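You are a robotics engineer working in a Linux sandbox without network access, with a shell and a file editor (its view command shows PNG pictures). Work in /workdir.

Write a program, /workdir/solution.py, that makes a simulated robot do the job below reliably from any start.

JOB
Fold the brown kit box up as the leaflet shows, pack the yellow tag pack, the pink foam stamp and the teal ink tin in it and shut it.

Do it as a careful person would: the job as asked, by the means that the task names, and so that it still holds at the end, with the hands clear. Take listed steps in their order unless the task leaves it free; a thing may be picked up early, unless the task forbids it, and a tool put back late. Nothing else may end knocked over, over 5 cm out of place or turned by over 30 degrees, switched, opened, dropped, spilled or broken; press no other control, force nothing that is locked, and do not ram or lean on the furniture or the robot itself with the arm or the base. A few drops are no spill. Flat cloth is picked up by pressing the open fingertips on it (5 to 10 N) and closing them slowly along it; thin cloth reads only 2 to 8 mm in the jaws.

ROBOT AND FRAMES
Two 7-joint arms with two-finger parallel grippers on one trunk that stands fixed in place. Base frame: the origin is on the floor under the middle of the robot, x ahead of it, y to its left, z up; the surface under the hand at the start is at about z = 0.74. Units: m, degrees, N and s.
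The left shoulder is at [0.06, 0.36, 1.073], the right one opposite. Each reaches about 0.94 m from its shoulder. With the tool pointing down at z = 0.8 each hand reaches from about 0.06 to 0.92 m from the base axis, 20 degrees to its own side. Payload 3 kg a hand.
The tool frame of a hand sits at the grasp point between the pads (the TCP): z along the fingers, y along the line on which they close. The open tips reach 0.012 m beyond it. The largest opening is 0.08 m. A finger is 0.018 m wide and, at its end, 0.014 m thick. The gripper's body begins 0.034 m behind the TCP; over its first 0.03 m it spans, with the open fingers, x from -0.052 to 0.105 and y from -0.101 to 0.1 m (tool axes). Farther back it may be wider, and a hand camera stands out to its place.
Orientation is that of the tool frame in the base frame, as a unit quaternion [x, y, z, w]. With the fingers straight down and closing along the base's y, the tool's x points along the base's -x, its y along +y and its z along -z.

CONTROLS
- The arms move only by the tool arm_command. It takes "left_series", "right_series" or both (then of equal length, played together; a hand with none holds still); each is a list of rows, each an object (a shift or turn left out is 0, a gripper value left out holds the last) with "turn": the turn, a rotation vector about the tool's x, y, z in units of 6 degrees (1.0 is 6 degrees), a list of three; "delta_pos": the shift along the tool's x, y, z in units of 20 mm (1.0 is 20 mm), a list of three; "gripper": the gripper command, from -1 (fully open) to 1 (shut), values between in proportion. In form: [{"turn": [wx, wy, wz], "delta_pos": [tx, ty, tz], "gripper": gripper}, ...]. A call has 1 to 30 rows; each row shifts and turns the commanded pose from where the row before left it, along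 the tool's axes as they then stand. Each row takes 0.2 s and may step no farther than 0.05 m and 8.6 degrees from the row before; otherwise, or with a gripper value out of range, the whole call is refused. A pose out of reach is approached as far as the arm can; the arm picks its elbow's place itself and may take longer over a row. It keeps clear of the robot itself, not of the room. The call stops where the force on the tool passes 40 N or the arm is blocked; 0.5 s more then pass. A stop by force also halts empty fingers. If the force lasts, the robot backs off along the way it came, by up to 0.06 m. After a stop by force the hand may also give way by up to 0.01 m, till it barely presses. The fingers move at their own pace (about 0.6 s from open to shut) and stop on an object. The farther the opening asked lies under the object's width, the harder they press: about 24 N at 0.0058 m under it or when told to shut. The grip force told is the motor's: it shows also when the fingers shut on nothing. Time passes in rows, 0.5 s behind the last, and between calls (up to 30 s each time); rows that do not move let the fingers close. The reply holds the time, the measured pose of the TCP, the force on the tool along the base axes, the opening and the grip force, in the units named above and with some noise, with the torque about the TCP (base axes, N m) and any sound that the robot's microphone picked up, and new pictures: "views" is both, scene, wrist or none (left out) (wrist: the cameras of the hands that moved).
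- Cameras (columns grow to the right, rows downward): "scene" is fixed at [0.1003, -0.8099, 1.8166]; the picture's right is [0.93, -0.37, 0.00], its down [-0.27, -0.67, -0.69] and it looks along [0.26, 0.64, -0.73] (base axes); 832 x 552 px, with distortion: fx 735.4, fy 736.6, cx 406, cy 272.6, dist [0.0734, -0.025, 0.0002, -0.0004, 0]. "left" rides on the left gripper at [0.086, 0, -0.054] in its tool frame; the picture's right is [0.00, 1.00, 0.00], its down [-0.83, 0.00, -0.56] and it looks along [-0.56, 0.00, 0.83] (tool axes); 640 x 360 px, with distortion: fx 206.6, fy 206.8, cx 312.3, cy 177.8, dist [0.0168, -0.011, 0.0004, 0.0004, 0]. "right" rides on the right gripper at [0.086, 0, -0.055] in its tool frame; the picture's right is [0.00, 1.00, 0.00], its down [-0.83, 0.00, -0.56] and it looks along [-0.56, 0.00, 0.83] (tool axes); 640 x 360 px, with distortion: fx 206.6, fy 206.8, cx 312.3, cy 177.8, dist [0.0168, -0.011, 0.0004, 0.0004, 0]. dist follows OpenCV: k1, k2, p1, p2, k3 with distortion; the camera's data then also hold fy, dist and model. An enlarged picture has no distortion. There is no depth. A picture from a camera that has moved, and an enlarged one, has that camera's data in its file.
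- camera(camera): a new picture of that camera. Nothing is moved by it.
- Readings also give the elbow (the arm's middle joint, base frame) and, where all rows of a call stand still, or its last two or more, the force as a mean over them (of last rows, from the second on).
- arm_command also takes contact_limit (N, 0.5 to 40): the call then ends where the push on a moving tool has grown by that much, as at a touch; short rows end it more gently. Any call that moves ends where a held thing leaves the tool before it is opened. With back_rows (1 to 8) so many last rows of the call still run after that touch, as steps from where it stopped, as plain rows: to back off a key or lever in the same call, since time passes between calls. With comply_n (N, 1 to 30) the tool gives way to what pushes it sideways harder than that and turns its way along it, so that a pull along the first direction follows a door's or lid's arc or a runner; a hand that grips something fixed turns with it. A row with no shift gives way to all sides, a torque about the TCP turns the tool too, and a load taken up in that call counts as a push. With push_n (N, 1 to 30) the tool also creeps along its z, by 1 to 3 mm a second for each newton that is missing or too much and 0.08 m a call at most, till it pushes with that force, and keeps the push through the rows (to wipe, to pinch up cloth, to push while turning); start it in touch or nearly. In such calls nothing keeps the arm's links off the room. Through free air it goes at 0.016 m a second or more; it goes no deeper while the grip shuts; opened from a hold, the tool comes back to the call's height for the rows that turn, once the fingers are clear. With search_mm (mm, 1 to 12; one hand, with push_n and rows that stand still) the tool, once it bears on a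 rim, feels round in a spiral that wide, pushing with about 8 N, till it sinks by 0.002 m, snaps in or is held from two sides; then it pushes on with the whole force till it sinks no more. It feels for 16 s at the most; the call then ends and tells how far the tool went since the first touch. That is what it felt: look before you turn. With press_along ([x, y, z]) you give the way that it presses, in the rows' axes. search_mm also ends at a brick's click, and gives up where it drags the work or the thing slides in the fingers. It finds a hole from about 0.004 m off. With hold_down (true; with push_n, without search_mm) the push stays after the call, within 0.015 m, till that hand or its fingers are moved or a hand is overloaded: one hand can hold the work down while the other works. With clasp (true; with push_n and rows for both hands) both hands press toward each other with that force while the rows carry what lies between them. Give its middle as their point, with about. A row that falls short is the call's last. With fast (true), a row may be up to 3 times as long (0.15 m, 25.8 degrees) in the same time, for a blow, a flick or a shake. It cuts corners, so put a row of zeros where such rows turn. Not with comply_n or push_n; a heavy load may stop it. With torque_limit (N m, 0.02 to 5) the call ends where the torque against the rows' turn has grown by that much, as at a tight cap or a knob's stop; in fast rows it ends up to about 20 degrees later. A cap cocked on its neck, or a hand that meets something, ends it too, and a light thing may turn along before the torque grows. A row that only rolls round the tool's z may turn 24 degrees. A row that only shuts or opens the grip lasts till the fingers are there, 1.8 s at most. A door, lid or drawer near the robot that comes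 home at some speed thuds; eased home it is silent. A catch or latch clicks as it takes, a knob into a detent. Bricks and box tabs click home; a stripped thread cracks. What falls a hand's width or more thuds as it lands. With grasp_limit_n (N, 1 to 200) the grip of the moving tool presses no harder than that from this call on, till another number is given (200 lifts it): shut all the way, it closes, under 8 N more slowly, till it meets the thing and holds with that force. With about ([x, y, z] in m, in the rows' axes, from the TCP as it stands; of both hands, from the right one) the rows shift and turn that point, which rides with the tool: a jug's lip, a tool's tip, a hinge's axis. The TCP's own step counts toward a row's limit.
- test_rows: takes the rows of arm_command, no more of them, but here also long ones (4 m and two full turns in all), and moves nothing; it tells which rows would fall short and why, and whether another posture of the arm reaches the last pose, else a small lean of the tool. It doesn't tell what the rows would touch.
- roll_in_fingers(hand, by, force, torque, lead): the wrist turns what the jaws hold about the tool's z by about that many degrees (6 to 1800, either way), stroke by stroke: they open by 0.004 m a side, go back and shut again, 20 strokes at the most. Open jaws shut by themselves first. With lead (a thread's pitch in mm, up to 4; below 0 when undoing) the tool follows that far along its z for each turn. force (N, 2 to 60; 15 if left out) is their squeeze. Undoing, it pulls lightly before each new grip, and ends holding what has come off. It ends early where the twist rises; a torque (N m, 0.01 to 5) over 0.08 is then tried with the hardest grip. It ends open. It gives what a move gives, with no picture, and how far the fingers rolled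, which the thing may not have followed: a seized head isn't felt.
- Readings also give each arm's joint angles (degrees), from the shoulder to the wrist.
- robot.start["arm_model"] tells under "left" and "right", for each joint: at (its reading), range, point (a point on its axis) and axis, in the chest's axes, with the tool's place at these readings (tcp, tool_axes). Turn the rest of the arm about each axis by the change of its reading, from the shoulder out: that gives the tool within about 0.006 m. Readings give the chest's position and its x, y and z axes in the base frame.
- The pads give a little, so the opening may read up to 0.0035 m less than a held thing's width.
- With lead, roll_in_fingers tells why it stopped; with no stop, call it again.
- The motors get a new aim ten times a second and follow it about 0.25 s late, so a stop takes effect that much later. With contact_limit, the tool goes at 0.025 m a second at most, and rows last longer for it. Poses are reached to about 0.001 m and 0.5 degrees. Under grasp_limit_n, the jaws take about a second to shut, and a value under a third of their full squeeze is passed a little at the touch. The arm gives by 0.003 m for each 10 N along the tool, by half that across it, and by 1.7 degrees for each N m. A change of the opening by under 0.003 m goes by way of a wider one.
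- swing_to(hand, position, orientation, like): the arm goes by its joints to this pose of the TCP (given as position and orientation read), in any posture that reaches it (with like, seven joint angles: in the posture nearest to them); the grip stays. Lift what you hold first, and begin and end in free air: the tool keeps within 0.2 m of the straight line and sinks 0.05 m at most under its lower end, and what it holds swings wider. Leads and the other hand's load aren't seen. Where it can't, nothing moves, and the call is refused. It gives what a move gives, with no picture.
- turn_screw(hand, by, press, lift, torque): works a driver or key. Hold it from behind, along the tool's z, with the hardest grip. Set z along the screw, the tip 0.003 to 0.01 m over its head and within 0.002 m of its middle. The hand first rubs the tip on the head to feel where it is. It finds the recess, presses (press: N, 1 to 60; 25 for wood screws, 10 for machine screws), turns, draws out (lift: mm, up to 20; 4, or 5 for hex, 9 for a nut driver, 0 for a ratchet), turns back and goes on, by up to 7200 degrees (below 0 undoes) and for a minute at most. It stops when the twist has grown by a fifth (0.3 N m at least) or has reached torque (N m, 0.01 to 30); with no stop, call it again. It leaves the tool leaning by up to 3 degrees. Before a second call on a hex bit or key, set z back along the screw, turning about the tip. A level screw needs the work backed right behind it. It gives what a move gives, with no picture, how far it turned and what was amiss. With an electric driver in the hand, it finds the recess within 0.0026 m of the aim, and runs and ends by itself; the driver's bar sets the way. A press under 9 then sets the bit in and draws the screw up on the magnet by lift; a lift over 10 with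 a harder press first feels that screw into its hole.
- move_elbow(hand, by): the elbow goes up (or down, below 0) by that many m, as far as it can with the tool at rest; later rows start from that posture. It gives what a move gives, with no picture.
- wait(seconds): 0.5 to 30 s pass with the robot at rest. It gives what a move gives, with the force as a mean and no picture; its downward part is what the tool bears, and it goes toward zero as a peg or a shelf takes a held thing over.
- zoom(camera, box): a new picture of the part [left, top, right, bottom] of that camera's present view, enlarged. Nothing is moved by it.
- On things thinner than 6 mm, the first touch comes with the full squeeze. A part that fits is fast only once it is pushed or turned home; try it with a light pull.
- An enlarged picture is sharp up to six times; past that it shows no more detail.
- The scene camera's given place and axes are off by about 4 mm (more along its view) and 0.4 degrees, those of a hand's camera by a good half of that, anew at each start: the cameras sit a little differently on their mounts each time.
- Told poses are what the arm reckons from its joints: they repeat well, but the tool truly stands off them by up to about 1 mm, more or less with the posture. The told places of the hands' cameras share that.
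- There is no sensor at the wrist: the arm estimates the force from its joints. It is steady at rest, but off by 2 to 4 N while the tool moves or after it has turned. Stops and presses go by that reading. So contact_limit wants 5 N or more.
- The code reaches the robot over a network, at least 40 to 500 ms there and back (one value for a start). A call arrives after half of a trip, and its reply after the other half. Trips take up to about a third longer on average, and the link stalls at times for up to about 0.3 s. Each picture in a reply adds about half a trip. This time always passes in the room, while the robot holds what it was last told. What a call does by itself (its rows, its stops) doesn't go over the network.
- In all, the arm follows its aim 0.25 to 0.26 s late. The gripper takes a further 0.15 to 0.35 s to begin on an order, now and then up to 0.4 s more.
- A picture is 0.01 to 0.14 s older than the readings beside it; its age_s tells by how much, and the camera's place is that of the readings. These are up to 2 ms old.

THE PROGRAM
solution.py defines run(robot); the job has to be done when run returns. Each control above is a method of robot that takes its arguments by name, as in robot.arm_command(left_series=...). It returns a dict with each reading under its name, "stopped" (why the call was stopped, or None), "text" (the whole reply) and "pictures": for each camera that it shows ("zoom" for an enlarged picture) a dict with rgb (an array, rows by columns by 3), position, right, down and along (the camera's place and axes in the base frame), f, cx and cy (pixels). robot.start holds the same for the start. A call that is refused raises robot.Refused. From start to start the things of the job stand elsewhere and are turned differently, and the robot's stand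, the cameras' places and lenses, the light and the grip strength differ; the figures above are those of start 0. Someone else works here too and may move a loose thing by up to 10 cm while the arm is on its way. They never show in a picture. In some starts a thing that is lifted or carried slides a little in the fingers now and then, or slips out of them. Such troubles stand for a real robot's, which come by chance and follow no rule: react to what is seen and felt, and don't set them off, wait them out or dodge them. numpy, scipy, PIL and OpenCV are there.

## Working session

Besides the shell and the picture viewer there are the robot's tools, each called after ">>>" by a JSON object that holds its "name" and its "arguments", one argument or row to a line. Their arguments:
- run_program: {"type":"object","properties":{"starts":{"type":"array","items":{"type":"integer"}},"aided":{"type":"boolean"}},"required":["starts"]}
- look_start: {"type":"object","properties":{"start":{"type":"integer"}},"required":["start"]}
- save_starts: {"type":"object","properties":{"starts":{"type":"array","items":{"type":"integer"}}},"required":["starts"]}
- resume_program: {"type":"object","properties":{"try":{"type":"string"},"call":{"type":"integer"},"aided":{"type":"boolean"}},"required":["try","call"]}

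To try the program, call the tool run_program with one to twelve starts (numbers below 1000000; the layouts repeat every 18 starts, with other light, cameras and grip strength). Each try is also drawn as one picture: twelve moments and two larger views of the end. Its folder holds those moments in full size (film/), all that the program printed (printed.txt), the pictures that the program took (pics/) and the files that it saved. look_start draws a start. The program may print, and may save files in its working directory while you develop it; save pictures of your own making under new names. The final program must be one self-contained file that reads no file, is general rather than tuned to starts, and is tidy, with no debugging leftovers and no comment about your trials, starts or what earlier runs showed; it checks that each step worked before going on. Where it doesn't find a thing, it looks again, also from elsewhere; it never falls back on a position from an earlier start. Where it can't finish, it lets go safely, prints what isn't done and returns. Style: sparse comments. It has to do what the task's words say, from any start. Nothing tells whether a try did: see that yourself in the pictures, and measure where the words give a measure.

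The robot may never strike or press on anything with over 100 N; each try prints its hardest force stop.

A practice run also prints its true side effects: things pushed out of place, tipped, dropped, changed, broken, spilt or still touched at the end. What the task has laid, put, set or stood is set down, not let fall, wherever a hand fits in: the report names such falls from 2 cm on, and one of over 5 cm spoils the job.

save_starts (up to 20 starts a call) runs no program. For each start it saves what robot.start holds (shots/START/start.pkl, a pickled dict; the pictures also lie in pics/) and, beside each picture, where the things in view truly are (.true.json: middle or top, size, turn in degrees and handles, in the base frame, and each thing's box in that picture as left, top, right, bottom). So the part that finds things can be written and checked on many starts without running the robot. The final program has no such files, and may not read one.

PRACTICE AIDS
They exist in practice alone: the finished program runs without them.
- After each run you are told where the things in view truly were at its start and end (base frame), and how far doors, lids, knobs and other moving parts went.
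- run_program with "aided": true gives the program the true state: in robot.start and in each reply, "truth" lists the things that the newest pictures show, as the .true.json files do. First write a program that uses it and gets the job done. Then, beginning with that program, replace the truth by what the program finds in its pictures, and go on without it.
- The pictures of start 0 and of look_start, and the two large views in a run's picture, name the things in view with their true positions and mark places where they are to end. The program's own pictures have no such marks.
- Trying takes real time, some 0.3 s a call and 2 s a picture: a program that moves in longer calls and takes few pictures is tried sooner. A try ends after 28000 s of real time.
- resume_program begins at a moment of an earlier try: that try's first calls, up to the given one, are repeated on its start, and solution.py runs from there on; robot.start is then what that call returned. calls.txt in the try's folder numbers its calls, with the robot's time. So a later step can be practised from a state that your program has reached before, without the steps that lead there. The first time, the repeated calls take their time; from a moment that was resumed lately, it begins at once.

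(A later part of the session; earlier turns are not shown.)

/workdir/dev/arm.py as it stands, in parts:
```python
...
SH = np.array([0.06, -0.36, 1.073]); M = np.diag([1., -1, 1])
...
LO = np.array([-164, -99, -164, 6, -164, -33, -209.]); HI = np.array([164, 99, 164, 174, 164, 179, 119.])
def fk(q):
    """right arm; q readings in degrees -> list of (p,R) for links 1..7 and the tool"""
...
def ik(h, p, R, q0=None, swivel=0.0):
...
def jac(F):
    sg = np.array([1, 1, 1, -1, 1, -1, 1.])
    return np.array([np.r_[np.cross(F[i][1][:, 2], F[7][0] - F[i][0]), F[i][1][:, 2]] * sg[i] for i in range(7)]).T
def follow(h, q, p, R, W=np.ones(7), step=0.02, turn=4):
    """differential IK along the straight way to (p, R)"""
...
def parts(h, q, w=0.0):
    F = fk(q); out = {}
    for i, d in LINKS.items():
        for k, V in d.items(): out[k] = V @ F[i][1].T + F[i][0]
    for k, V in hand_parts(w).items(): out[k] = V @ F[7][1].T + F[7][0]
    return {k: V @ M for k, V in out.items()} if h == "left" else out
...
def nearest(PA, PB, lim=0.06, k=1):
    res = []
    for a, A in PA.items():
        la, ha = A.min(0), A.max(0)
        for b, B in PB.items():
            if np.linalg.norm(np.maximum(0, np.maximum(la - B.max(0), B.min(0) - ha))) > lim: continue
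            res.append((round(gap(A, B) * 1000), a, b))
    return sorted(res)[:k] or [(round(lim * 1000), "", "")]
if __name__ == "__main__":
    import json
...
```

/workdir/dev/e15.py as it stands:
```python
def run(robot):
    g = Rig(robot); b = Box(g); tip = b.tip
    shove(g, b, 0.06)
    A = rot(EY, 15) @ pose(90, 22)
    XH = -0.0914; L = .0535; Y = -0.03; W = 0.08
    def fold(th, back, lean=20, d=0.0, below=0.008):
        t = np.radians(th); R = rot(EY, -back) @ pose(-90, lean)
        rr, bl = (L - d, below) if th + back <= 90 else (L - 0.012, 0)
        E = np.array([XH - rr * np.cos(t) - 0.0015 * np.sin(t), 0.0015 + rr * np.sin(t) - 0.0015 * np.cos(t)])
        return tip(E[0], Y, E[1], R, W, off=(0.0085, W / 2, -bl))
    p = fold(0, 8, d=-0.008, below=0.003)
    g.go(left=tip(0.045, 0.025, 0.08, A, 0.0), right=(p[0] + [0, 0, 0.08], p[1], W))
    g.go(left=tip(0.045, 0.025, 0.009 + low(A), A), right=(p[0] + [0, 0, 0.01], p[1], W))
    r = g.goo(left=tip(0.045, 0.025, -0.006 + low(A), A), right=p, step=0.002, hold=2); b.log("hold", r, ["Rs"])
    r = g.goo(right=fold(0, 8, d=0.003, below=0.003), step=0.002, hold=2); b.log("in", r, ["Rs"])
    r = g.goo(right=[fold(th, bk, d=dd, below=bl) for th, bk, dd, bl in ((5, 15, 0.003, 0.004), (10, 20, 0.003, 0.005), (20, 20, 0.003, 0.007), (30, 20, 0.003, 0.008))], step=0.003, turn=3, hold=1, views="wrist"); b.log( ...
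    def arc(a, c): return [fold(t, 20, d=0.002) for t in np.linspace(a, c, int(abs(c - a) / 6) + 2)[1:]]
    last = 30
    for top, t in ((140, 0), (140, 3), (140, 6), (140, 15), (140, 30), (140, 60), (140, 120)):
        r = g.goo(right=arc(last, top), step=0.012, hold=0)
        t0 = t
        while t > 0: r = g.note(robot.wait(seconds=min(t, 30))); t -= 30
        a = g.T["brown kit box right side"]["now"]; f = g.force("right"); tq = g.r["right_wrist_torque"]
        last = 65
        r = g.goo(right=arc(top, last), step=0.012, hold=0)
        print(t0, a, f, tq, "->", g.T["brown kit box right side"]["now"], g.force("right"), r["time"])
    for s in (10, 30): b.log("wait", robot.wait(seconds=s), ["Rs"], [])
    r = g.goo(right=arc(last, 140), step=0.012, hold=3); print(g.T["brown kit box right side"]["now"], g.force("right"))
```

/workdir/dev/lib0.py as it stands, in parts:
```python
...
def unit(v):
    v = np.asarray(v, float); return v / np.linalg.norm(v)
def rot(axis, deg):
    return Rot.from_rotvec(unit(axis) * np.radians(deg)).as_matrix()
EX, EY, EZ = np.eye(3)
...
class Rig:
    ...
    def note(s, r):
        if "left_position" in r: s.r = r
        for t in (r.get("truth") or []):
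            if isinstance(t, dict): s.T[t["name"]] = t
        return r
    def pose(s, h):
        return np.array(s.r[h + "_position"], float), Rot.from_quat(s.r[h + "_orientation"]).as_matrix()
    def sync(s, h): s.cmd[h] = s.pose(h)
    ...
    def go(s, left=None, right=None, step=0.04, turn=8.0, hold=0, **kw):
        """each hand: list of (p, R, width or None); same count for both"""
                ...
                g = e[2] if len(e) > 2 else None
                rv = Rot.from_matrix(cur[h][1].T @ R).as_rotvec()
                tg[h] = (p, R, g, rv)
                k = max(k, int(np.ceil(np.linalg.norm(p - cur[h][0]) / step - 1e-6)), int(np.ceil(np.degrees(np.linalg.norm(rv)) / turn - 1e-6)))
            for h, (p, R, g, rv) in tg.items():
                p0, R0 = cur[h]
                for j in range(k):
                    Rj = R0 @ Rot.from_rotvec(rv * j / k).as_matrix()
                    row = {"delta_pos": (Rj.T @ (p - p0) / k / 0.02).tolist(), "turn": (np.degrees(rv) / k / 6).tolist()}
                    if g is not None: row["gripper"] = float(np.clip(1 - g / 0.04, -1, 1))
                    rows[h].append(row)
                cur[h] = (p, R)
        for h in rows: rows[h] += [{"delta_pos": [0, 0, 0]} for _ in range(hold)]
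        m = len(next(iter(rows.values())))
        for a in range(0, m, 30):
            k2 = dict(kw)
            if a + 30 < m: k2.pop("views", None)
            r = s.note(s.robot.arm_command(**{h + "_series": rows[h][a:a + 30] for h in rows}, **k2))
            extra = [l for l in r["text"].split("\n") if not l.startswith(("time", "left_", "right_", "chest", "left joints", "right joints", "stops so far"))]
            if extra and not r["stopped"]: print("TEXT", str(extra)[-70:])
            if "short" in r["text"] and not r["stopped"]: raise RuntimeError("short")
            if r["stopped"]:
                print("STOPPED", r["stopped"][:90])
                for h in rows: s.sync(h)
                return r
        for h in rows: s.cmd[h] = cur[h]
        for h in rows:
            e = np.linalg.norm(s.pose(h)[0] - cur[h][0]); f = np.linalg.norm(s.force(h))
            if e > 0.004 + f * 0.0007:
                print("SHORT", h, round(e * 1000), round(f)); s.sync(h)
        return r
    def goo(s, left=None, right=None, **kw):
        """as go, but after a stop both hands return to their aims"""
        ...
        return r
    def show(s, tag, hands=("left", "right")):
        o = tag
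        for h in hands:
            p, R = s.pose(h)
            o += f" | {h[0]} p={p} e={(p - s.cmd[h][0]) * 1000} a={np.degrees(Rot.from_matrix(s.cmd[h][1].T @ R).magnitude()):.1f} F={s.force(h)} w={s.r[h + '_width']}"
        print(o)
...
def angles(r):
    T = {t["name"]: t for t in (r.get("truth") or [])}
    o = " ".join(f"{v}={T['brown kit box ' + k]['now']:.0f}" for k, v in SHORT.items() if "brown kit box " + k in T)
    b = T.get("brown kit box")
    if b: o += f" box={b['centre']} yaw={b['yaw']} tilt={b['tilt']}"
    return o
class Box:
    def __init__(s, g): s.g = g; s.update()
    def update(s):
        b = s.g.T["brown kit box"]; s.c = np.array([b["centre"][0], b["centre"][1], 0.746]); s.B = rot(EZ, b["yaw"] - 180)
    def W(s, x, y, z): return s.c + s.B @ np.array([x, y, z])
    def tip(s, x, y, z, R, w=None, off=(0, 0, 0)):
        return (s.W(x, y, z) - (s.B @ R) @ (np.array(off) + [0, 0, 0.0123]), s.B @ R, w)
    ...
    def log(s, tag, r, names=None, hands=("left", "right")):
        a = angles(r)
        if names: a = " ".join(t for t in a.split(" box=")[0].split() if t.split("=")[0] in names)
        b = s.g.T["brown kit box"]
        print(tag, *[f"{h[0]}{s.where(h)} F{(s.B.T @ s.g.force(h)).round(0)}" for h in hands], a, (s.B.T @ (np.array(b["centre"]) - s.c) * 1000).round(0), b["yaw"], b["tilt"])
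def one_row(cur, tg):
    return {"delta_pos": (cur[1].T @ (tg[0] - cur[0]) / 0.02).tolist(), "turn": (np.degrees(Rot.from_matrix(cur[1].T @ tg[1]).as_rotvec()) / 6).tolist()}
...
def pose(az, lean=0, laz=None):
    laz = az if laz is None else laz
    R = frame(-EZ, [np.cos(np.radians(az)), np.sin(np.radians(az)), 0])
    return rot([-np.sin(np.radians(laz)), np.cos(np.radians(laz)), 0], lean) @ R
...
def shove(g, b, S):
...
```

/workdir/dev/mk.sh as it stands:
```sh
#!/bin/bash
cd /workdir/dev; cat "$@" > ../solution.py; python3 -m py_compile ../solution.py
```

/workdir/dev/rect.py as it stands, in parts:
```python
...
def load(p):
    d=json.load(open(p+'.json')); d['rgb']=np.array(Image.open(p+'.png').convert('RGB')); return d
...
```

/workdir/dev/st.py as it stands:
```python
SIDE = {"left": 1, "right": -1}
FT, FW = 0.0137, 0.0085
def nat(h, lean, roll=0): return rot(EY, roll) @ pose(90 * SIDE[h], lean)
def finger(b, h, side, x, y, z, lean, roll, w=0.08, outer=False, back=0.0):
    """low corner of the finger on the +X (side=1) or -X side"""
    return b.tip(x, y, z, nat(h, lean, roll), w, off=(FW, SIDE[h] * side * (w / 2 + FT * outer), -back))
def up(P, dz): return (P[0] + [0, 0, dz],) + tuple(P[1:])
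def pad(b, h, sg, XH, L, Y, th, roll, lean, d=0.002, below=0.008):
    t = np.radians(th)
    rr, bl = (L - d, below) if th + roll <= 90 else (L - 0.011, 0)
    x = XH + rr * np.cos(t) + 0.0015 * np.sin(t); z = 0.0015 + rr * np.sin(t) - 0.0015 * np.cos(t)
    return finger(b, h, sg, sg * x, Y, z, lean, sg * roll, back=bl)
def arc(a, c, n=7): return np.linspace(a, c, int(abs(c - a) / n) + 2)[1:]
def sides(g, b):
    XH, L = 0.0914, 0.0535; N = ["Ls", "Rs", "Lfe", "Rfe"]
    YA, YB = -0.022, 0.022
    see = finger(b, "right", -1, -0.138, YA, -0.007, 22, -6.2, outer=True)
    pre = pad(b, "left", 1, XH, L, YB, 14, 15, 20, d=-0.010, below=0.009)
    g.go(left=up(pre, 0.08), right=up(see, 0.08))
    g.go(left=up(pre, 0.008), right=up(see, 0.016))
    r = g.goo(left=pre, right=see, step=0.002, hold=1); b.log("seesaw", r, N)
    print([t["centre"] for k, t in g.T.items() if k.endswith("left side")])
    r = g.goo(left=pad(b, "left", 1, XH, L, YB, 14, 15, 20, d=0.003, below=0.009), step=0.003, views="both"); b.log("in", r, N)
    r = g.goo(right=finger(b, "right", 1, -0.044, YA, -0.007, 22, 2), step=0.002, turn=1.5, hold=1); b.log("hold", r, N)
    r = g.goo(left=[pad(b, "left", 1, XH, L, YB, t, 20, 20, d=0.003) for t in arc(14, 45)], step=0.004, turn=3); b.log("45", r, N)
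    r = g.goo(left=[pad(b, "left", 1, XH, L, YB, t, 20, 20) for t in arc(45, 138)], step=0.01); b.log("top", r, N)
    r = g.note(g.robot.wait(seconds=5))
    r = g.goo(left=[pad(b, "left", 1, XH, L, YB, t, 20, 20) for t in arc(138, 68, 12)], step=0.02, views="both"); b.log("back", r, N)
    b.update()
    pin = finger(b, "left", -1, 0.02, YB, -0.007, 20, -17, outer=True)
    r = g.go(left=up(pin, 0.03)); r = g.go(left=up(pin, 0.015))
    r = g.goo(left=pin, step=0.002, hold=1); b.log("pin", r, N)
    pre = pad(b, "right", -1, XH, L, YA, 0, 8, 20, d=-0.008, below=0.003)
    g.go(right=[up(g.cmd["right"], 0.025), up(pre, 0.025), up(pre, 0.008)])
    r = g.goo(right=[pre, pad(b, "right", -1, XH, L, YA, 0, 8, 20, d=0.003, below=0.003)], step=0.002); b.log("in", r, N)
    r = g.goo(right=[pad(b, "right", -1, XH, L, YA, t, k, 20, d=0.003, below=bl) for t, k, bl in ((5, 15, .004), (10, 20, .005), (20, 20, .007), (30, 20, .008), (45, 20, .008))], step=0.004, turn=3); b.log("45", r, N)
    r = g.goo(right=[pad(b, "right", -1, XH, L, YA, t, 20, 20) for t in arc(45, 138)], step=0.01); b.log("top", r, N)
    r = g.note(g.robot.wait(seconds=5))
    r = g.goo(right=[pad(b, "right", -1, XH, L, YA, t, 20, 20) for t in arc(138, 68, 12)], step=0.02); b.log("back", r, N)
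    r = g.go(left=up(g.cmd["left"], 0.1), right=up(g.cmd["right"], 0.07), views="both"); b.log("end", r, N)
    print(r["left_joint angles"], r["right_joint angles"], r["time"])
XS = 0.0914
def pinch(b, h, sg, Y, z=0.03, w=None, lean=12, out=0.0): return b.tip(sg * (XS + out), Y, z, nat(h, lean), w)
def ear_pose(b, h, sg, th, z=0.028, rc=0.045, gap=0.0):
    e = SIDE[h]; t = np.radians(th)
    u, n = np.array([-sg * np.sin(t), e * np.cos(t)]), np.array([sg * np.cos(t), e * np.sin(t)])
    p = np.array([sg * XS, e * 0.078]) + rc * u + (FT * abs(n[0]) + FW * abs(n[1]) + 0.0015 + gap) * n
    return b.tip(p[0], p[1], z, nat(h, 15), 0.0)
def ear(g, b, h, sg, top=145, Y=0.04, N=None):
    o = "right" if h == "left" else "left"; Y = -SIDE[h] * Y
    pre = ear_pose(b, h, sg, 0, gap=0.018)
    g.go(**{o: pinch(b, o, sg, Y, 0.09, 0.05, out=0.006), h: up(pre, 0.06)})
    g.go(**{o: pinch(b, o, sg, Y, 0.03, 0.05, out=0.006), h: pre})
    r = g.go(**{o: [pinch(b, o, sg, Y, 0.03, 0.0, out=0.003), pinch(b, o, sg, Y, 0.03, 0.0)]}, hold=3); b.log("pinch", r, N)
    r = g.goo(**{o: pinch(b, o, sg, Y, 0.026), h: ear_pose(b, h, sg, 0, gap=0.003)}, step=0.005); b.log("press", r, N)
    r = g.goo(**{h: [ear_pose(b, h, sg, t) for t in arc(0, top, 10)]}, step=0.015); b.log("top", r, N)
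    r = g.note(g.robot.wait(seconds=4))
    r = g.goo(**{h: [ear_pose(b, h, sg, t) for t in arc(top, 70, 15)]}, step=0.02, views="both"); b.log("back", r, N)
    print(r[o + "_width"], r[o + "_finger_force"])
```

```bash
cd /workdir/dev; cat > fake.py <<'EOF'
"""kinematic stand-in for the robot: python3 fake.py [layouts]"""
import sys, pickle, json, glob, io, contextlib, importlib.util
from arm import *
from lib0 import rot, EZ
def truth(n):
    T = {}
    for f in glob.glob(f'/workdir/shots/{n}/pics/*.true.json'):
        d = json.load(open(f))
        for t in (d if isinstance(d, list) else d.get('things', d.get('truth'))): T[t['name']] = t
    return T
def swivel(q):
    F = fk(q); w = F[4][0] - SH; w /= np.linalg.norm(w); n = np.cross([0, 0, 1], w); n /= np.linalg.norm(n); e = F[3][0] - SH
    return np.degrees(np.arctan2(-(e @ n), e @ np.cross(w, n)))
def set_swivel(q, a):
    p, R = fk(q)[7]; q = np.array(q, float)
    for _ in range(200):
        d = a - swivel(q)
        if abs(d) < 0.5: break
        nv = np.linalg.svd(jac(fk(q)))[2][-1]; nv = nv / np.abs(nv).max()
        s = (swivel(q + 0.1 * nv) - swivel(q)) / 0.1
        q2 = q + nv * np.clip(d / s, -2, 2)
        if (q2 > HI).any() or (q2 < LO).any(): break
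        q, _ = follow("right", q2, p, R)
    return q
class Fake:
    fake = True
    class Refused(Exception): pass
    def __init__(s, n, gaps=True):
        s.start = pickle.load(open(f'/workdir/shots/{n}/start.pkl', 'rb')); T = truth(n); s.start['truth'] = list(T.values()); s.T = T
        b = T['brown kit box']; s.B = rot(EZ, b['yaw'] - 180); s.c = np.array([*b['centre'][:2], .746])
        s.q = {h: np.array(s.start[h + '_joint angles'], float) for h in ('left', 'right')}
        s.P = {h: (np.array(s.start[h + '_position']), Rot.from_quat(s.start[h + '_orientation']).as_matrix()) for h in s.q}
        s.w = {h: .08 for h in s.q}; s.t = 0; s.tag = 'start'; s.stats = {}; s.gaps = gaps
        s.leaf = {"leaf": np.array([[.165 + d + .51 * z, y, z] for z in (0, .265) for y in (-.23, .19) for d in (0, .004)])}
    def reply(s):
        r = {'stopped': None, 'text': '', 'time': s.t, 'pictures': {}, 'truth': []}
        for h in s.q:
            e = fk(s.q[h])[3][0]
            r.update({h + '_position': s.P[h][0].tolist(), h + '_orientation': Rot.from_matrix(s.P[h][1]).as_quat().tolist(), h + '_force': [0, 0, 0], h + '_wrist_torque': [0, 0, 0],
                      h + '_width': s.w[h], h + '_finger_force': 0, h + '_joint angles': s.q[h].tolist(), h + '_elbow': (M @ e if h == 'left' else e).tolist()})
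        return r
    def low(s, k, v, extra=''):
        d = s.stats.setdefault(s.tag, {})
        if k not in d or v < d[k][0]: d[k] = (v, extra)
    def check(s, full):
        for h, q in s.q.items():
            m = np.minimum(q - LO, HI - q); s.low('J' + h[0], m.min(), f'q{m.argmin() + 1}'); s.low('sw' + h[0], -swivel(q)); s.low('si' + h[0], swivel(q)); s.low('q4' + h[0], q[3])
        if not (full and s.gaps): return
        A = {h: {k: (V - s.c) @ s.B for k, V in parts(h, s.q[h], s.w[h]).items()} for h in s.q}
        s.low('wall', 600 - max(V[:, 1].max() for V in A['left'].values()) * 1000)
        arms = lambda d: {k: v for k, v in d.items() if k[0] == 'l'}; hand = lambda d: {k: v for k, v in d.items() if k[0] != 'l'}
        g = min(nearest(arms(A['left']), A['right'])[0], nearest(hand(A['left']), arms(A['right']))[0]); s.low('arm', g[0], g[1] + '-' + g[2])
        g = nearest(hand(A['left']), hand(A['right']), .04)[0]; s.low('hand', g[0], g[1] + '-' + g[2])
        for h in A:
            g = nearest(A[h], s.leaf, .04)[0]; s.low('leaf', g[0], h[0] + g[1])
            k, v = min(((k, V[:, 2].min()) for k, V in A[h].items() if k[0] not in 'fg'), key=lambda e: e[1]); s.low('z' + h[0], v * 1000, k)
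    def arm_command(s, left_series=None, right_series=None, **kw):
        S = {h: v for h, v in (('left', left_series), ('right', right_series)) if v}
        n = len(next(iter(S.values()))); assert n <= 30
        for i in range(n):
            for h, rows in S.items():
                row = rows[i]; p, R = s.P[h]; d = np.array(row.get('delta_pos', [0, 0, 0])) * .02; t = np.array(row.get('turn', [0, 0, 0])) * 6
                k = 3 if kw.get('fast') else 1
                assert np.linalg.norm(d) <= .05 * k and (np.linalg.norm(t) <= 8.6 * k or (np.abs(t[:2]).max() < 1e-9 and abs(t[2]) <= 24))
                s.P[h] = (p + R @ d, R @ Rot.from_rotvec(np.radians(t)).as_matrix())
                if 'gripper' in row: s.w[h] = (1 - row['gripper']) * .04
                s.q[h], e = follow(h, s.q[h], *s.P[h]); s.low('err' + h[0], -e * 1000)
            s.t += .2; s.check(i % 4 == 1 or i == n - 1)
        s.t += .75
        return s.reply()
    def wait(s, seconds): s.t += seconds + .3; return s.reply()
    def move_elbow(s, hand, by):
        s.q[hand] = set_swivel(s.q[hand], 0); s.t += 2; s.check(True); return s.reply()
    def swing_to(s, hand, position, orientation, like=None):
        s.P[hand] = (np.array(position), Rot.from_quat(orientation).as_matrix())
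        s.q[hand], e = ik(hand, *s.P[hand], q0=np.array(like, float) if like is not None else None, swivel=0); s.low('err' + hand[0], -e * 1000); s.t += 3; s.check(True); return s.reply()
    def camera(s, camera): return s.reply()
def one(n):
    spec = importlib.util.spec_from_file_location('sol', '/workdir/solution.py'); m = importlib.util.module_from_spec(spec); spec.loader.exec_module(m)
    f = Fake(n)
    with contextlib.redirect_stdout(io.StringIO()): getattr(m, 'dry', m.run)(f)
    return f.stats, f.t, f.q
if __name__ == '__main__':
    from multiprocessing import Pool
    L = [int(a) for a in sys.argv[1:]] or [2, 4, 7, 8, 11, 14, 16]
    with Pool(2) as p: res = p.map(one, L)
    for tag in res[0][0]:
        o = f'{tag:8s}'
        for k in ('errl', 'errr', 'Jl', 'Jr', 'q4l', 'q4r', 'swl', 'sil', 'swr', 'sir', 'wall', 'arm', 'hand', 'leaf', 'zl', 'zr'):
            c = [(r[0][tag][k][0], n, r[0][tag][k][1]) for r, n in zip(res, L) if k in r[0].get(tag, {})]
            if not c: continue
            v, n, e = min(c)
            if k[:3] == 'err' and v > -1 or k[0] == 'J' and v > 12 or k[:2] == 'q4' and v > 45 or k in ('hand', 'leaf') and v >= 30 or k == 'arm' and v >= 50 or k[0] == 'z' and v > 30 or k[:2] == 'si' and v > -10 or k == 'wall' and v > 90: continue
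            o += f' {k}={-v if k[:2] in ("sw", "er") else v:.0f}{e and ":" + e}@{n}'
        print(o)
    print('time', round(res[0][1]), *([r[2] for r in res] if len(L) == 1 else []))
EOF
python3 - <<'EOF'
import re
s=open('/workdir/dev/lib0.py').read()
s=s.replace('''    def update(s):
        b =''','''    def stage(s, name): s.g.robot.tag = name
    def update(s):
        if getattr(s.g.robot, "fake", False) and hasattr(s, "c"): return
        b =''')
s=s.replace('''views="both")
    b.update()''','''views="both")
    b.c = b.W(-S, 0, 0); b.update()''')
s=s.replace('''    def stage(s, name): s.g.robot.tag = name''','''    def stage(s, name):
        if getattr(s.g.robot, "fake", False): s.g.robot.tag = name''')
open('/workdir/dev/lib0.py','w').write(s)
EOF
cat > m.py <<'EOF'
def run(robot):
    g = Rig(robot); b = Box(g); N = ["Ls", "Rs", "Lfe", "Rfe", "Fw"]
    b.stage("shove"); shove(g, b, 0.08)
    g.go(left=b.tip(0.05, 0.2, 0.12, nat("left", 10), 0.08), right=b.tip(-0.05, -0.2, 0.12, nat("right", 10), 0.08))
    b.stage("sides"); sides(g, b); b.stage("ear1")
    import sys; print(g.r["left_joint angles"], g.r["right_joint angles"], file=sys.stderr)
    ear(g, b, "left", -1, N=N)
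    r = g.go(right=pinch(b, "right", -1, -0.04, 0.03, 0.05), hold=3)
    r = g.go(left=up(g.cmd["left"], 0.06), right=up(g.cmd["right"], 0.06), views="both"); b.log("free", r, N)
    b.update(); b.stage("ear2")
    ear(g, b, "left", 1, N=N)
    r = g.go(left=up(g.cmd["left"], 0.06), views="both"); b.log("free", r, N)
EOF
./mk.sh lib0.py st.py m.py; time python3 fake.py 2
```

```text
shove    Jr=8:q4@2 swl=7@2 swr=1@2 wall=81@2 leaf=1:rblock@2
sides    Jr=3:q5@2 swl=27@2 swr=10@2 wall=82@2 arm=0:l5b-l5b@2 hand=10:block-f-1@2 zl=17:body@2 zr=9:cam@2
ear1     Jl=8:q4@2 swl=14@2 swr=6@2 arm=0:l5b-l5b@2 hand=16:block-block@2
ear2     swl=17@2 swr=1@2 wall=89@2 arm=20:l5b-l5b@2 hand=16:block-block@2
time 98 {'left': array([ -8.0924,  22.2557,  38.3488, 137.5806,  -0.9658,  17.6218, -61.814 ]), 'right': array([ 28.7838,  28.8366,   1.8687, 128.8883,  30.8302,  18.6492, -88.609 ])}[20.893331934321953, 23.023637927402397, 17.14176175800466, 134.3451049268469, -11.083562593678959, -1.6123152659069835, -46.60720818884719] [61.69798492217094, 5.480045359765256, -6.850674142582259, 143.6700957872202, 134.41925738038543, -4.4997059980263465, -173.82446637428757]

real	0m1.764s
user	0m1.851s
sys	0m0.054s
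```

```bash
cd /workdir/dev; cat > t.py <<'EOF'
from fake import *
exec(open('lib0.py').read()); exec(open('st.py').read())
class B0(Box):
    def __init__(s, x, y, yaw, S): s.B = rot(EZ, yaw); s.c = np.array([x, y, .746]) + s.B @ [-S, 0, 0]; s.S = S
LAYS = [(.521, -.045, 0, .08), (.548, .038, -6, .08), (.537, .011, 3, .08), (.598, -.098, 5, .08), (.581, -.086, 6, .08), (.654, -.009, 10, .08), (.727, -.003, -5, .08)]
def ev(fn, swl=0, swr=0):
    ga, gh, wall, J = 99, 99, 999, 99
    for lay in LAYS:
        b = B0(*lay)
        for L, R in fn(b):
            A = {}
            for h, P, sw in (('left', L, swl), ('right', R, swr)):
                q, e = ik(h, P[0], P[1], swivel=0.3 * np.sin(np.radians(sw))); J = min(J, np.minimum(q - LO, HI - q).min() if e < 1e-3 else -e * 1000)
                A[h] = {k: (V - b.c) @ b.B for k, V in parts(h, q, P[2] or 0).items()}
            arms = lambda d: {k: v for k, v in d.items() if k[0] == 'l'}; hand = lambda d: {k: v for k, v in d.items() if k[0] != 'l'}
            ga = min(ga, nearest(arms(A['left']), A['right'])[0][0], nearest(hand(A['left']), arms(A['right']))[0][0]); gh = min(gh, nearest(hand(A['left']), hand(A['right']))[0][0])
            wall = min(wall, 600 - 1000 * max(V[:, 1].max() for V in A['left'].values()))
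    return f'arm {ga} hand {gh} wall {wall:.0f} J {J:.0f}'
if __name__ == '__main__':
  for YA, YB, ll, lr in ((-.022, .022, 20, 20), (-.045, .045, 20, 20), (-.045, .045, 10, 10), (-.06, .045, 15, 20), (-.06, .05, 20, 28)):
    for swl, swr in ((0, 0), (0, 25), (0, -25), (20, 0), (20, 25)):
        f = lambda b: [(finger(b, "left", -1, 0.02, YB, -0.007, ll, -17, outer=True), pad(b, "right", -1, .0914, .0535, YA, t, 20, lr)) for t in (20, 138)]
        print(YA, YB, ll, lr, swl, swr, ev(f, swl, swr))
EOF
time python3 t.py
```

```text
-0.022 0.022 20 20 0 0 arm 0 hand 10 wall 115 J -28
-0.022 0.022 20 20 0 25 arm 0 hand 10 wall 115 J -2
-0.022 0.022 20 20 0 -25 arm 0 hand 10 wall 115 J 7
-0.022 0.022 20 20 20 0 arm 0 hand 10 wall 55 J -28
-0.022 0.022 20 20 20 25 arm 0 hand 10 wall 55 J -2
-0.045 0.045 20 20 0 0 arm 0 hand 36 wall 112 J -43
-0.045 0.045 20 20 0 25 arm 0 hand 36 wall 112 J -27
-0.045 0.045 20 20 0 -25 arm 0 hand 36 wall 112 J 4
-0.045 0.045 20 20 20 0 arm 17 hand 36 wall 51 J -43
-0.045 0.045 20 20 20 25 arm 17 hand 36 wall 51 J -27
-0.045 0.045 10 10 0 0 arm 0 hand 23 wall 101 J -11
-0.045 0.045 10 10 0 25 arm 0 hand 23 wall 101 J -4
-0.045 0.045 10 10 0 -25 arm 0 hand 23 wall 101 J -4
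-0.045 0.045 10 10 20 0 arm 32 hand 23 wall 56 J -11
-0.045 0.045 10 10 20 25 arm 32 hand 23 wall 56 J 23
-0.06 0.045 15 20 0 0 arm 0 hand 45 wall 102 J -52
-0.06 0.045 15 20 0 25 arm 2 hand 45 wall 102 J -22
-0.06 0.045 15 20 0 -25 arm 0 hand 45 wall 102 J 2
-0.06 0.045 15 20 20 0 arm 43 hand 45 wall 54 J -52
-0.06 0.045 15 20 20 25 arm 60 hand 45 wall 54 J -22
-0.06 0.05 20 28 0 0 arm 0 hand 56 wall 98 J -111
-0.06 0.05 20 28 0 25 arm 0 hand 56 wall 98 J -118
-0.06 0.05 20 28 0 -25 arm 0 hand 56 wall 98 J -87
-0.06 0.05 20 28 20 0 arm 8 hand 56 wall 49 J -111
-0.06 0.05 20 28 20 25 arm 48 hand 56 wall 49 J -118
real	0m15.430s
user	0m15.444s
sys	0m0.095s
```

```bash
cd /workdir/dev; cat > t2.py <<'EOF'
from t import *
from multiprocessing import Pool
def job(a):
    kind, YA, YB, ll, lr, rl, rr, swl, swr = a
    if kind == 'near1': f = lambda b: [(b.tip(.02, YB, .003, nat("left", ll, rl), 0), pad(b, "right", -1, .0914, .0535, YA, t, r, lr)) for t, r in ((20, 20), (138, rr))]
    if kind == 'near2': f = lambda b: [(finger(b, "left", -1, 0.025, YB, -0.007, ll, rl, outer=True), pad(b, "right", -1, .0914, .0535, YA, t, r, lr)) for t, r in ((20, 20), (138, rr))]
    if kind == 'far2': f = lambda b: [(pad(b, "left", 1, .0914, .0535, YB, t, r, ll), finger(b, "right", 1, -0.025, YA, -0.007, lr, rl, outer=True)) for t, r in ((20, 20), (138, rr))]
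    if kind == 'far1': f = lambda b: [(pad(b, "left", 1, .0914, .0535, YB, t, r, ll), finger(b, "right", 1, -0.044, YA, -0.007, lr, 2)) for t, r in ((20, 20), (138, rr))]
    return a, ev(f, swl, swr)
A = [(k, YA, YB, ll, lr, rl, 20, swl, 0) for k, rl in (('near1', 18), ('near2', -12), ('far2', 12), ('far1', 0)) for YA, YB in ((-.04, .04), (-.055, .05)) for ll, lr in ((5, 0), (12, 5)) for swl in (0, 15)]
with Pool(2) as p:
    for a, r in p.imap(job, A): print(*a, r)
EOF
time python3 t2.py
```

```text
near1 -0.04 0.04 5 0 18 20 0 0 arm 0 hand 0 wall 106 J 25
near1 -0.04 0.04 5 0 18 20 15 0 arm 0 hand 0 wall 71 J 25
near1 -0.04 0.04 12 5 18 20 0 0 arm 13 hand 10 wall 103 J 9
near1 -0.04 0.04 12 5 18 20 15 0 arm 21 hand 10 wall 68 J 9
near1 -0.055 0.05 5 0 18 20 0 0 arm 1 hand 22 wall 104 J 24
near1 -0.055 0.05 5 0 18 20 15 0 arm 16 hand 22 wall 69 J 24
near1 -0.055 0.05 12 5 18 20 0 0 arm 28 hand 35 wall 102 J 8
near1 -0.055 0.05 12 5 18 20 15 0 arm 40 hand 35 wall 67 J 8
near2 -0.04 0.04 5 0 -12 20 0 0 arm 0 hand 7 wall 105 J 25
near2 -0.04 0.04 5 0 -12 20 15 0 arm 0 hand 7 wall 70 J 25
near2 -0.04 0.04 12 5 -12 20 0 0 arm 0 hand 14 wall 105 J 9
near2 -0.04 0.04 12 5 -12 20 15 0 arm 12 hand 14 wall 67 J 9
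near2 -0.055 0.05 5 0 -12 20 0 0 arm 0 hand 18 wall 103 J 24
near2 -0.055 0.05 5 0 -12 20 15 0 arm 15 hand 18 wall 68 J 24
near2 -0.055 0.05 12 5 -12 20 0 0 arm 0 hand 36 wall 104 J 8
near2 -0.055 0.05 12 5 -12 20 15 0 arm 35 hand 36 wall 65 J 8
far2 -0.04 0.04 5 0 12 20 0 0 arm 0 hand 12 wall 102 J -72
far2 -0.04 0.04 5 0 12 20 15 0 arm 0 hand 12 wall 66 J -92
far2 -0.04 0.04 12 5 12 20 0 0 arm 0 hand 19 wall 99 J -52
far2 -0.04 0.04 12 5 12 20 15 0 arm 0 hand 19 wall 64 J -74
far2 -0.055 0.05 5 0 12 20 0 0 arm 0 hand 19 wall 100 J -65
far2 -0.055 0.05 5 0 12 20 15 0 arm 0 hand 19 wall 65 J -86
far2 -0.055 0.05 12 5 12 20 0 0 arm 0 hand 34 wall 97 J -46
far2 -0.055 0.05 12 5 12 20 15 0 arm 20 hand 34 wall 63 J -70
far1 -0.04 0.04 5 0 0 20 0 0 arm 0 hand 15 wall 102 J -72
far1 -0.04 0.04 5 0 0 20 15 0 arm 0 hand 15 wall 66 J -92
far1 -0.04 0.04 12 5 0 20 0 0 arm 10 hand 20 wall 99 J -52
far1 -0.04 0.04 12 5 0 20 15 0 arm 18 hand 20 wall 64 J -74
far1 -0.055 0.05 5 0 0 20 0 0 arm 0 hand 21 wall 100 J -65
far1 -0.055 0.05 5 0 0 20 15 0 arm 6 hand 21 wall 65 J -86
far1 -0.055 0.05 12 5 0 20 0 0 arm 26 hand 36 wall 97 J -46
far1 -0.055 0.05 12 5 0 20 15 0 arm 38 hand 36 wall 63 J -70
real	0m7.834s
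user	0m15.201s
sys	0m0.061s
```

```bash
cd /workdir/dev; python3 - <<'EOF'
s=open('lib0.py').read()
s=s.replace('''            if r["stopped"]:
                print("STOPPED", r["stopped"][:90])''','''            if r["stopped"]:
                print("STOPPED", r["stopped"][:90])
                if "blocked" in r["stopped"]: raise RuntimeError("blocked")''')
s=s.replace('''    def show(s, tag''','''    def swivel(s, h):
        k = 1 if h == "left" else -1
        sh = np.array([0.06, 0.36 * k, 1.073]); p, R = s.pose(h); q = np.radians(s.r[h + "_joint angles"][6])
        w = unit(p - 0.207 * R[:, 2] + 0.088 * (R[:, 0] * np.cos(q) + k * R[:, 1] * np.sin(q)) - sh)
        n = unit(np.cross(EZ, w)); e = np.array(s.r[h + "_elbow"]) - sh
        return np.degrees(np.arctan2(k * e @ n, e @ np.cross(w, n)))
    def level(s, limit=10):
        for h in ("left", "right"):
            a = s.swivel(h)
            if abs(a) > limit:
                t = s.r["time"]; r = s.note(s.robot.move_elbow(hand=h, by=0.2))
                print("level", h, round(a), round(s.swivel(h)), round(r["time"] - t, 1), r["stopped"], ((s.pose(h)[0] - s.cmd[h][0]) * 1000).round(1))
    def show(s, tag''')
s=s.replace('''b["yaw"], b["tilt"])
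def one_row''','''b["yaw"], b["tilt"], "sw", round(s.g.swivel("left")), round(s.g.swivel("right")))
def one_row''')
open('lib0.py','w').write(s)
s=open('st.py').read()
s=s[:s.index('def sides')]+'''def sides(g, b):
    XH, L = 0.0914, 0.0535; N = ["Ls", "Rs"]
    far = np.clip((b.c[0] - 0.46) / 0.18, 0, 1)
    YA, YB, LL, LR, RO = -0.04, 0.04, 15 + 10 * far, 8 + 8 * far, 20 - 6 * far
    b.stage("far")
    see = finger(b, "right", -1, -0.138, YA, -0.007, LR, -6.2, outer=True)
    pre = pad(b, "left", 1, XH, L, YB, 14, RO - 5, LL, d=-0.010, below=0.009)
    g.go(left=up(pre, 0.06), right=up(see, 0.06))
    g.go(left=up(pre, 0.008), right=up(see, 0.016))
    r = g.goo(left=pre, right=see, step=0.002, hold=1); b.log("seesaw", r, N)
    r = g.goo(left=pad(b, "left", 1, XH, L, YB, 14, RO - 5, LL, d=0.003, below=0.009), step=0.003)
    r = g.goo(right=finger(b, "right", 1, -0.044, YA, -0.007, LR, 2), step=0.002, turn=1.5, hold=1); b.log("hold", r, N)
    r = g.goo(left=[pad(b, "left", 1, XH, L, YB, t, RO, LL, d=0.003) for t in arc(14, 45)], step=0.004, turn=3)
    r = g.goo(left=[pad(b, "left", 1, XH, L, YB, t, 20 if t > 100 else RO + (20 - RO) * (t - 45) / 55, LL) for t in arc(45, 138)], step=0.01); b.log("top", r, N)
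    r = g.note(g.robot.wait(seconds=5))
    r = g.goo(left=[pad(b, "left", 1, XH, L, YB, t, 20, LL) for t in arc(138, 68, 12)], step=0.02, views="both"); b.log("back", r, N)
    b.update(); b.stage("near")
    pin = finger(b, "left", -1, 0.022, YB, -0.007, 15, -14, outer=True)
    r = g.go(left=[up(pin, 0.03), up(pin, 0.015)])
    r = g.goo(left=pin, step=0.002, hold=1); b.log("pin", r, N)
    pre = pad(b, "right", -1, XH, L, YA, 0, 8, LR, d=-0.008, below=0.003)
    g.go(right=[up(g.cmd["right"], 0.025), up(pre, 0.025), up(pre, 0.008)])
    r = g.goo(right=[pre, pad(b, "right", -1, XH, L, YA, 0, 8, LR, d=0.003, below=0.003)], step=0.002)
    r = g.goo(right=[pad(b, "right", -1, XH, L, YA, t, k, LR, d=0.003, below=bl) for t, k, bl in ((5, 15, .004), (10, 20, .005), (20, 20, .007), (30, 20, .008), (45, 20, .008))], step=0.004, turn=3); b.log("45", r, N)
    r = g.goo(right=[pad(b, "right", -1, XH, L, YA, t, 20, LR) for t in arc(45, 138)], step=0.01); b.log("top", r, N)
    r = g.note(g.robot.wait(seconds=5))
    r = g.goo(right=[pad(b, "right", -1, XH, L, YA, t, 20, LR) for t in arc(138, 68, 12)], step=0.02)
    r = g.go(left=up(g.cmd["left"], 0.1), right=up(g.cmd["right"], 0.05), views="both"); b.log("end", r, N)
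XS = 0.0914
def pinch(b, h, sg, Y, z=0.03, w=None, lean=12, out=0.0): return b.tip(sg * (XS + out), Y, z, nat(h, lean), w)
def grab(g, b, h, sg, Y, **other):
    g.go(**{h: pinch(b, h, sg, Y, 0.09, 0.05, out=0.006)}, **other); g.level()
    r = g.go(**{h: [pinch(b, h, sg, Y, 0.03, 0.05, out=0.006), pinch(b, h, sg, Y, 0.03, 0.0, out=0.003), pinch(b, h, sg, Y, 0.03, 0.0)]}, hold=3)
    r = g.goo(**{h: pinch(b, h, sg, Y, 0.026)}, step=0.004); b.log("grab %s" % r[h + "_width"], r, ["Ls", "Rs"])
def ear_pose(b, h, sg, th, z=0.028, rc=0.045, gap=0.0, out=0.0):
    e = SIDE[h]; t = np.radians(th)
    u, n = np.array([-sg * np.sin(t), e * np.cos(t)]), np.array([sg * np.cos(t), e * np.sin(t)])
    p = np.array([sg * (XS + out), e * 0.078]) + rc * u + (FT * abs(n[0]) + FW * abs(n[1]) + 0.0015 + gap) * n
    return b.tip(p[0], p[1], z, nat(h, 15), 0.0)
def ear(g, b, h, sg, top=145, out=0.0, N=None):
    pre = ear_pose(b, h, sg, 0, gap=0.02)
    g.go(**{h: [up(pre, 0.055), pre]})
    r = g.goo(**{h: [ear_pose(b, h, sg, t, out=out * max(0, t - 90) / (top - 90)) for t in np.r_[0, arc(0, top, 10)]]}, step=0.012); b.log("top", r, N)
    r = g.note(g.robot.wait(seconds=4))
    r = g.goo(**{h: [ear_pose(b, h, sg, t) for t in arc(top, 70, 15)] + [up(ear_pose(b, h, sg, 70), 0.055)]}, step=0.02, views="both"); b.log("back", r, N)
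YF, LC = 0.0818, 0.1147
def chain_pose(b, X, th, lean=25, gap=0.0, deep=0.013):
    t = np.radians(th); rr, bl = (LC + gap, deep) if th + lean <= 90 else (LC - deep, 0)
    return b.tip(X, YF + rr * np.cos(t) + 0.0015 * np.sin(t), 0.0015 + rr * np.sin(t) - 0.0015 * np.cos(t), nat("left", lean), 0.0, off=(-FW, 0, -bl))
def over_pose(b, X, ph, r=0.044):
    t = np.radians(ph)
    return b.tip(X, YF - r * np.sin(t) + 0.0015 * np.cos(t), 0.0545 + r * np.cos(t) + 0.0015 * np.sin(t), nat("left", 25 - ph / 10), 0.0, off=(-FW, 0, 0))
def front(g, b):
    N = ["Ls", "Rs", "Lfe", "Rfe", "Fw", "Wt", "Iw", "Bw"]; X = 0.06; Y = -0.04
    lifted = pinch(b, "right", 1, Y, 0.03 + 0.032, lean=12 + 4.5)
    pre = chain_pose(b, X, 22, gap=0.018)
    g.go(left=up(pre, 0.04))
    r = g.goo(left=pre, right=lifted, step=0.008); b.log("lifted", r, N)
    print([t["centre"] for k, t in g.T.items() if k.endswith("inner wall")])
    r = g.goo(left=chain_pose(b, X, 22, gap=0.002), step=0.004, views="both"); b.log("under", r, N)
    r = g.goo(left=chain_pose(b, X, 23, gap=-0.001), right=pinch(b, "right", 1, Y, 0.026), step=0.003, hold=1); b.log("lowered", r, N)
    r = g.goo(left=[chain_pose(b, X, t) for t in arc(23, 50, 5)], step=0.01); b.log("50", r, N)
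    r = g.goo(left=[chain_pose(b, X, t) for t in arc(50, 90, 5)], step=0.01, views="both"); b.log("90", r, N)
    for a, c in ((0, 20), (20, 45), (45, 75), (75, 100)):
        r = g.goo(left=[over_pose(b, X, t) for t in arc(a, c, 6)], step=0.01, views="both" if c == 100 else "none"); b.log("over%d" % c, r, N)
'''
open('st.py','w').write(s)
EOF
cat > m.py <<'EOF'
def run(robot):
    g = Rig(robot); b = Box(g); N = ["Ls", "Rs", "Lfe", "Rfe", "Fw"]
    b.stage("shove"); shove(g, b, 0.08)
    g.go(left=b.tip(0.05, 0.2, 0.12, nat("left", 10), 0.08), right=b.tip(-0.05, -0.2, 0.12, nat("right", 10), 0.08))
    sides(g, b); b.update(); b.stage("ears")
    grab(g, b, "right", 1, -0.04, left=up(ear_pose(b, "left", -1, 0, gap=0.02), 0.08))
    ear(g, b, "left", -1, out=0.01, N=N)
    ear(g, b, "left", 1, N=N)
    b.stage("front"); front(g, b)
EOF
./mk.sh lib0.py st.py m.py; time python3 fake.py; python3 fake.py 3
```

```text
shove    Jr=8:q4@2 swl=20@16 swr=9@8 wall=-3@11 leaf=1:rblock@2
far      Jr=8:q4@2 swl=34@16 swr=18@16 wall=15@11 arm=35:body-l7@2 hand=25:block-body@2 zl=16:cam@16 zr=21:cam@16
near     Jr=4:q6@11 swl=32@16 swr=18@16 sir=-19@7 wall=57@11 arm=10:l5b-block@7 hand=21:body-block@2 zl=22:body@7 zr=21:cam@16
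ears     Jl=1:q3@7 swl=19@16 sil=-15@4 swr=16@8 sir=-16@2 wall=39@11 arm=0:l5b-l5b@2 hand=16:block-block@2
front    Jl=7:q3@7 swl=23@8 sil=-12@4 swr=13@11 wall=-13@8 arm=0:l5b-l5b@2 hand=13:block-block@2
time 113
shove    swl=11@3 swr=3@3 wall=63@3 leaf=1:rblock@3
far      swl=26@3 swr=10@3 wall=74@3 arm=45:body-l7@3 zl=29:cam@3
near     Jr=10:q6@3 swl=24@3 swr=10@3 arm=35:l7-body@3 hand=25:block-f-1@3 zl=22:body@3 zr=27:body@3
ears     swl=16@3 swr=4@3 arm=15:l5b-l5b@3 hand=16:block-block@3
front    swl=23@3 swr=6@3 wall=11@3 arm=6:l5b-l5b@3 hand=13:block-block@3
time 111 {'left': array([  8.6595,  37.6909,  23.006 , 114.9388,  -2.0876,  22.1647, -58.7973]), 'right': array([ 19.706 ,  38.3243,   6.2089, 110.8174,  15.9913,  27.5143, -82.5436])}
real	0m5.940s
user	0m9.933s
sys	0m0.192s
```

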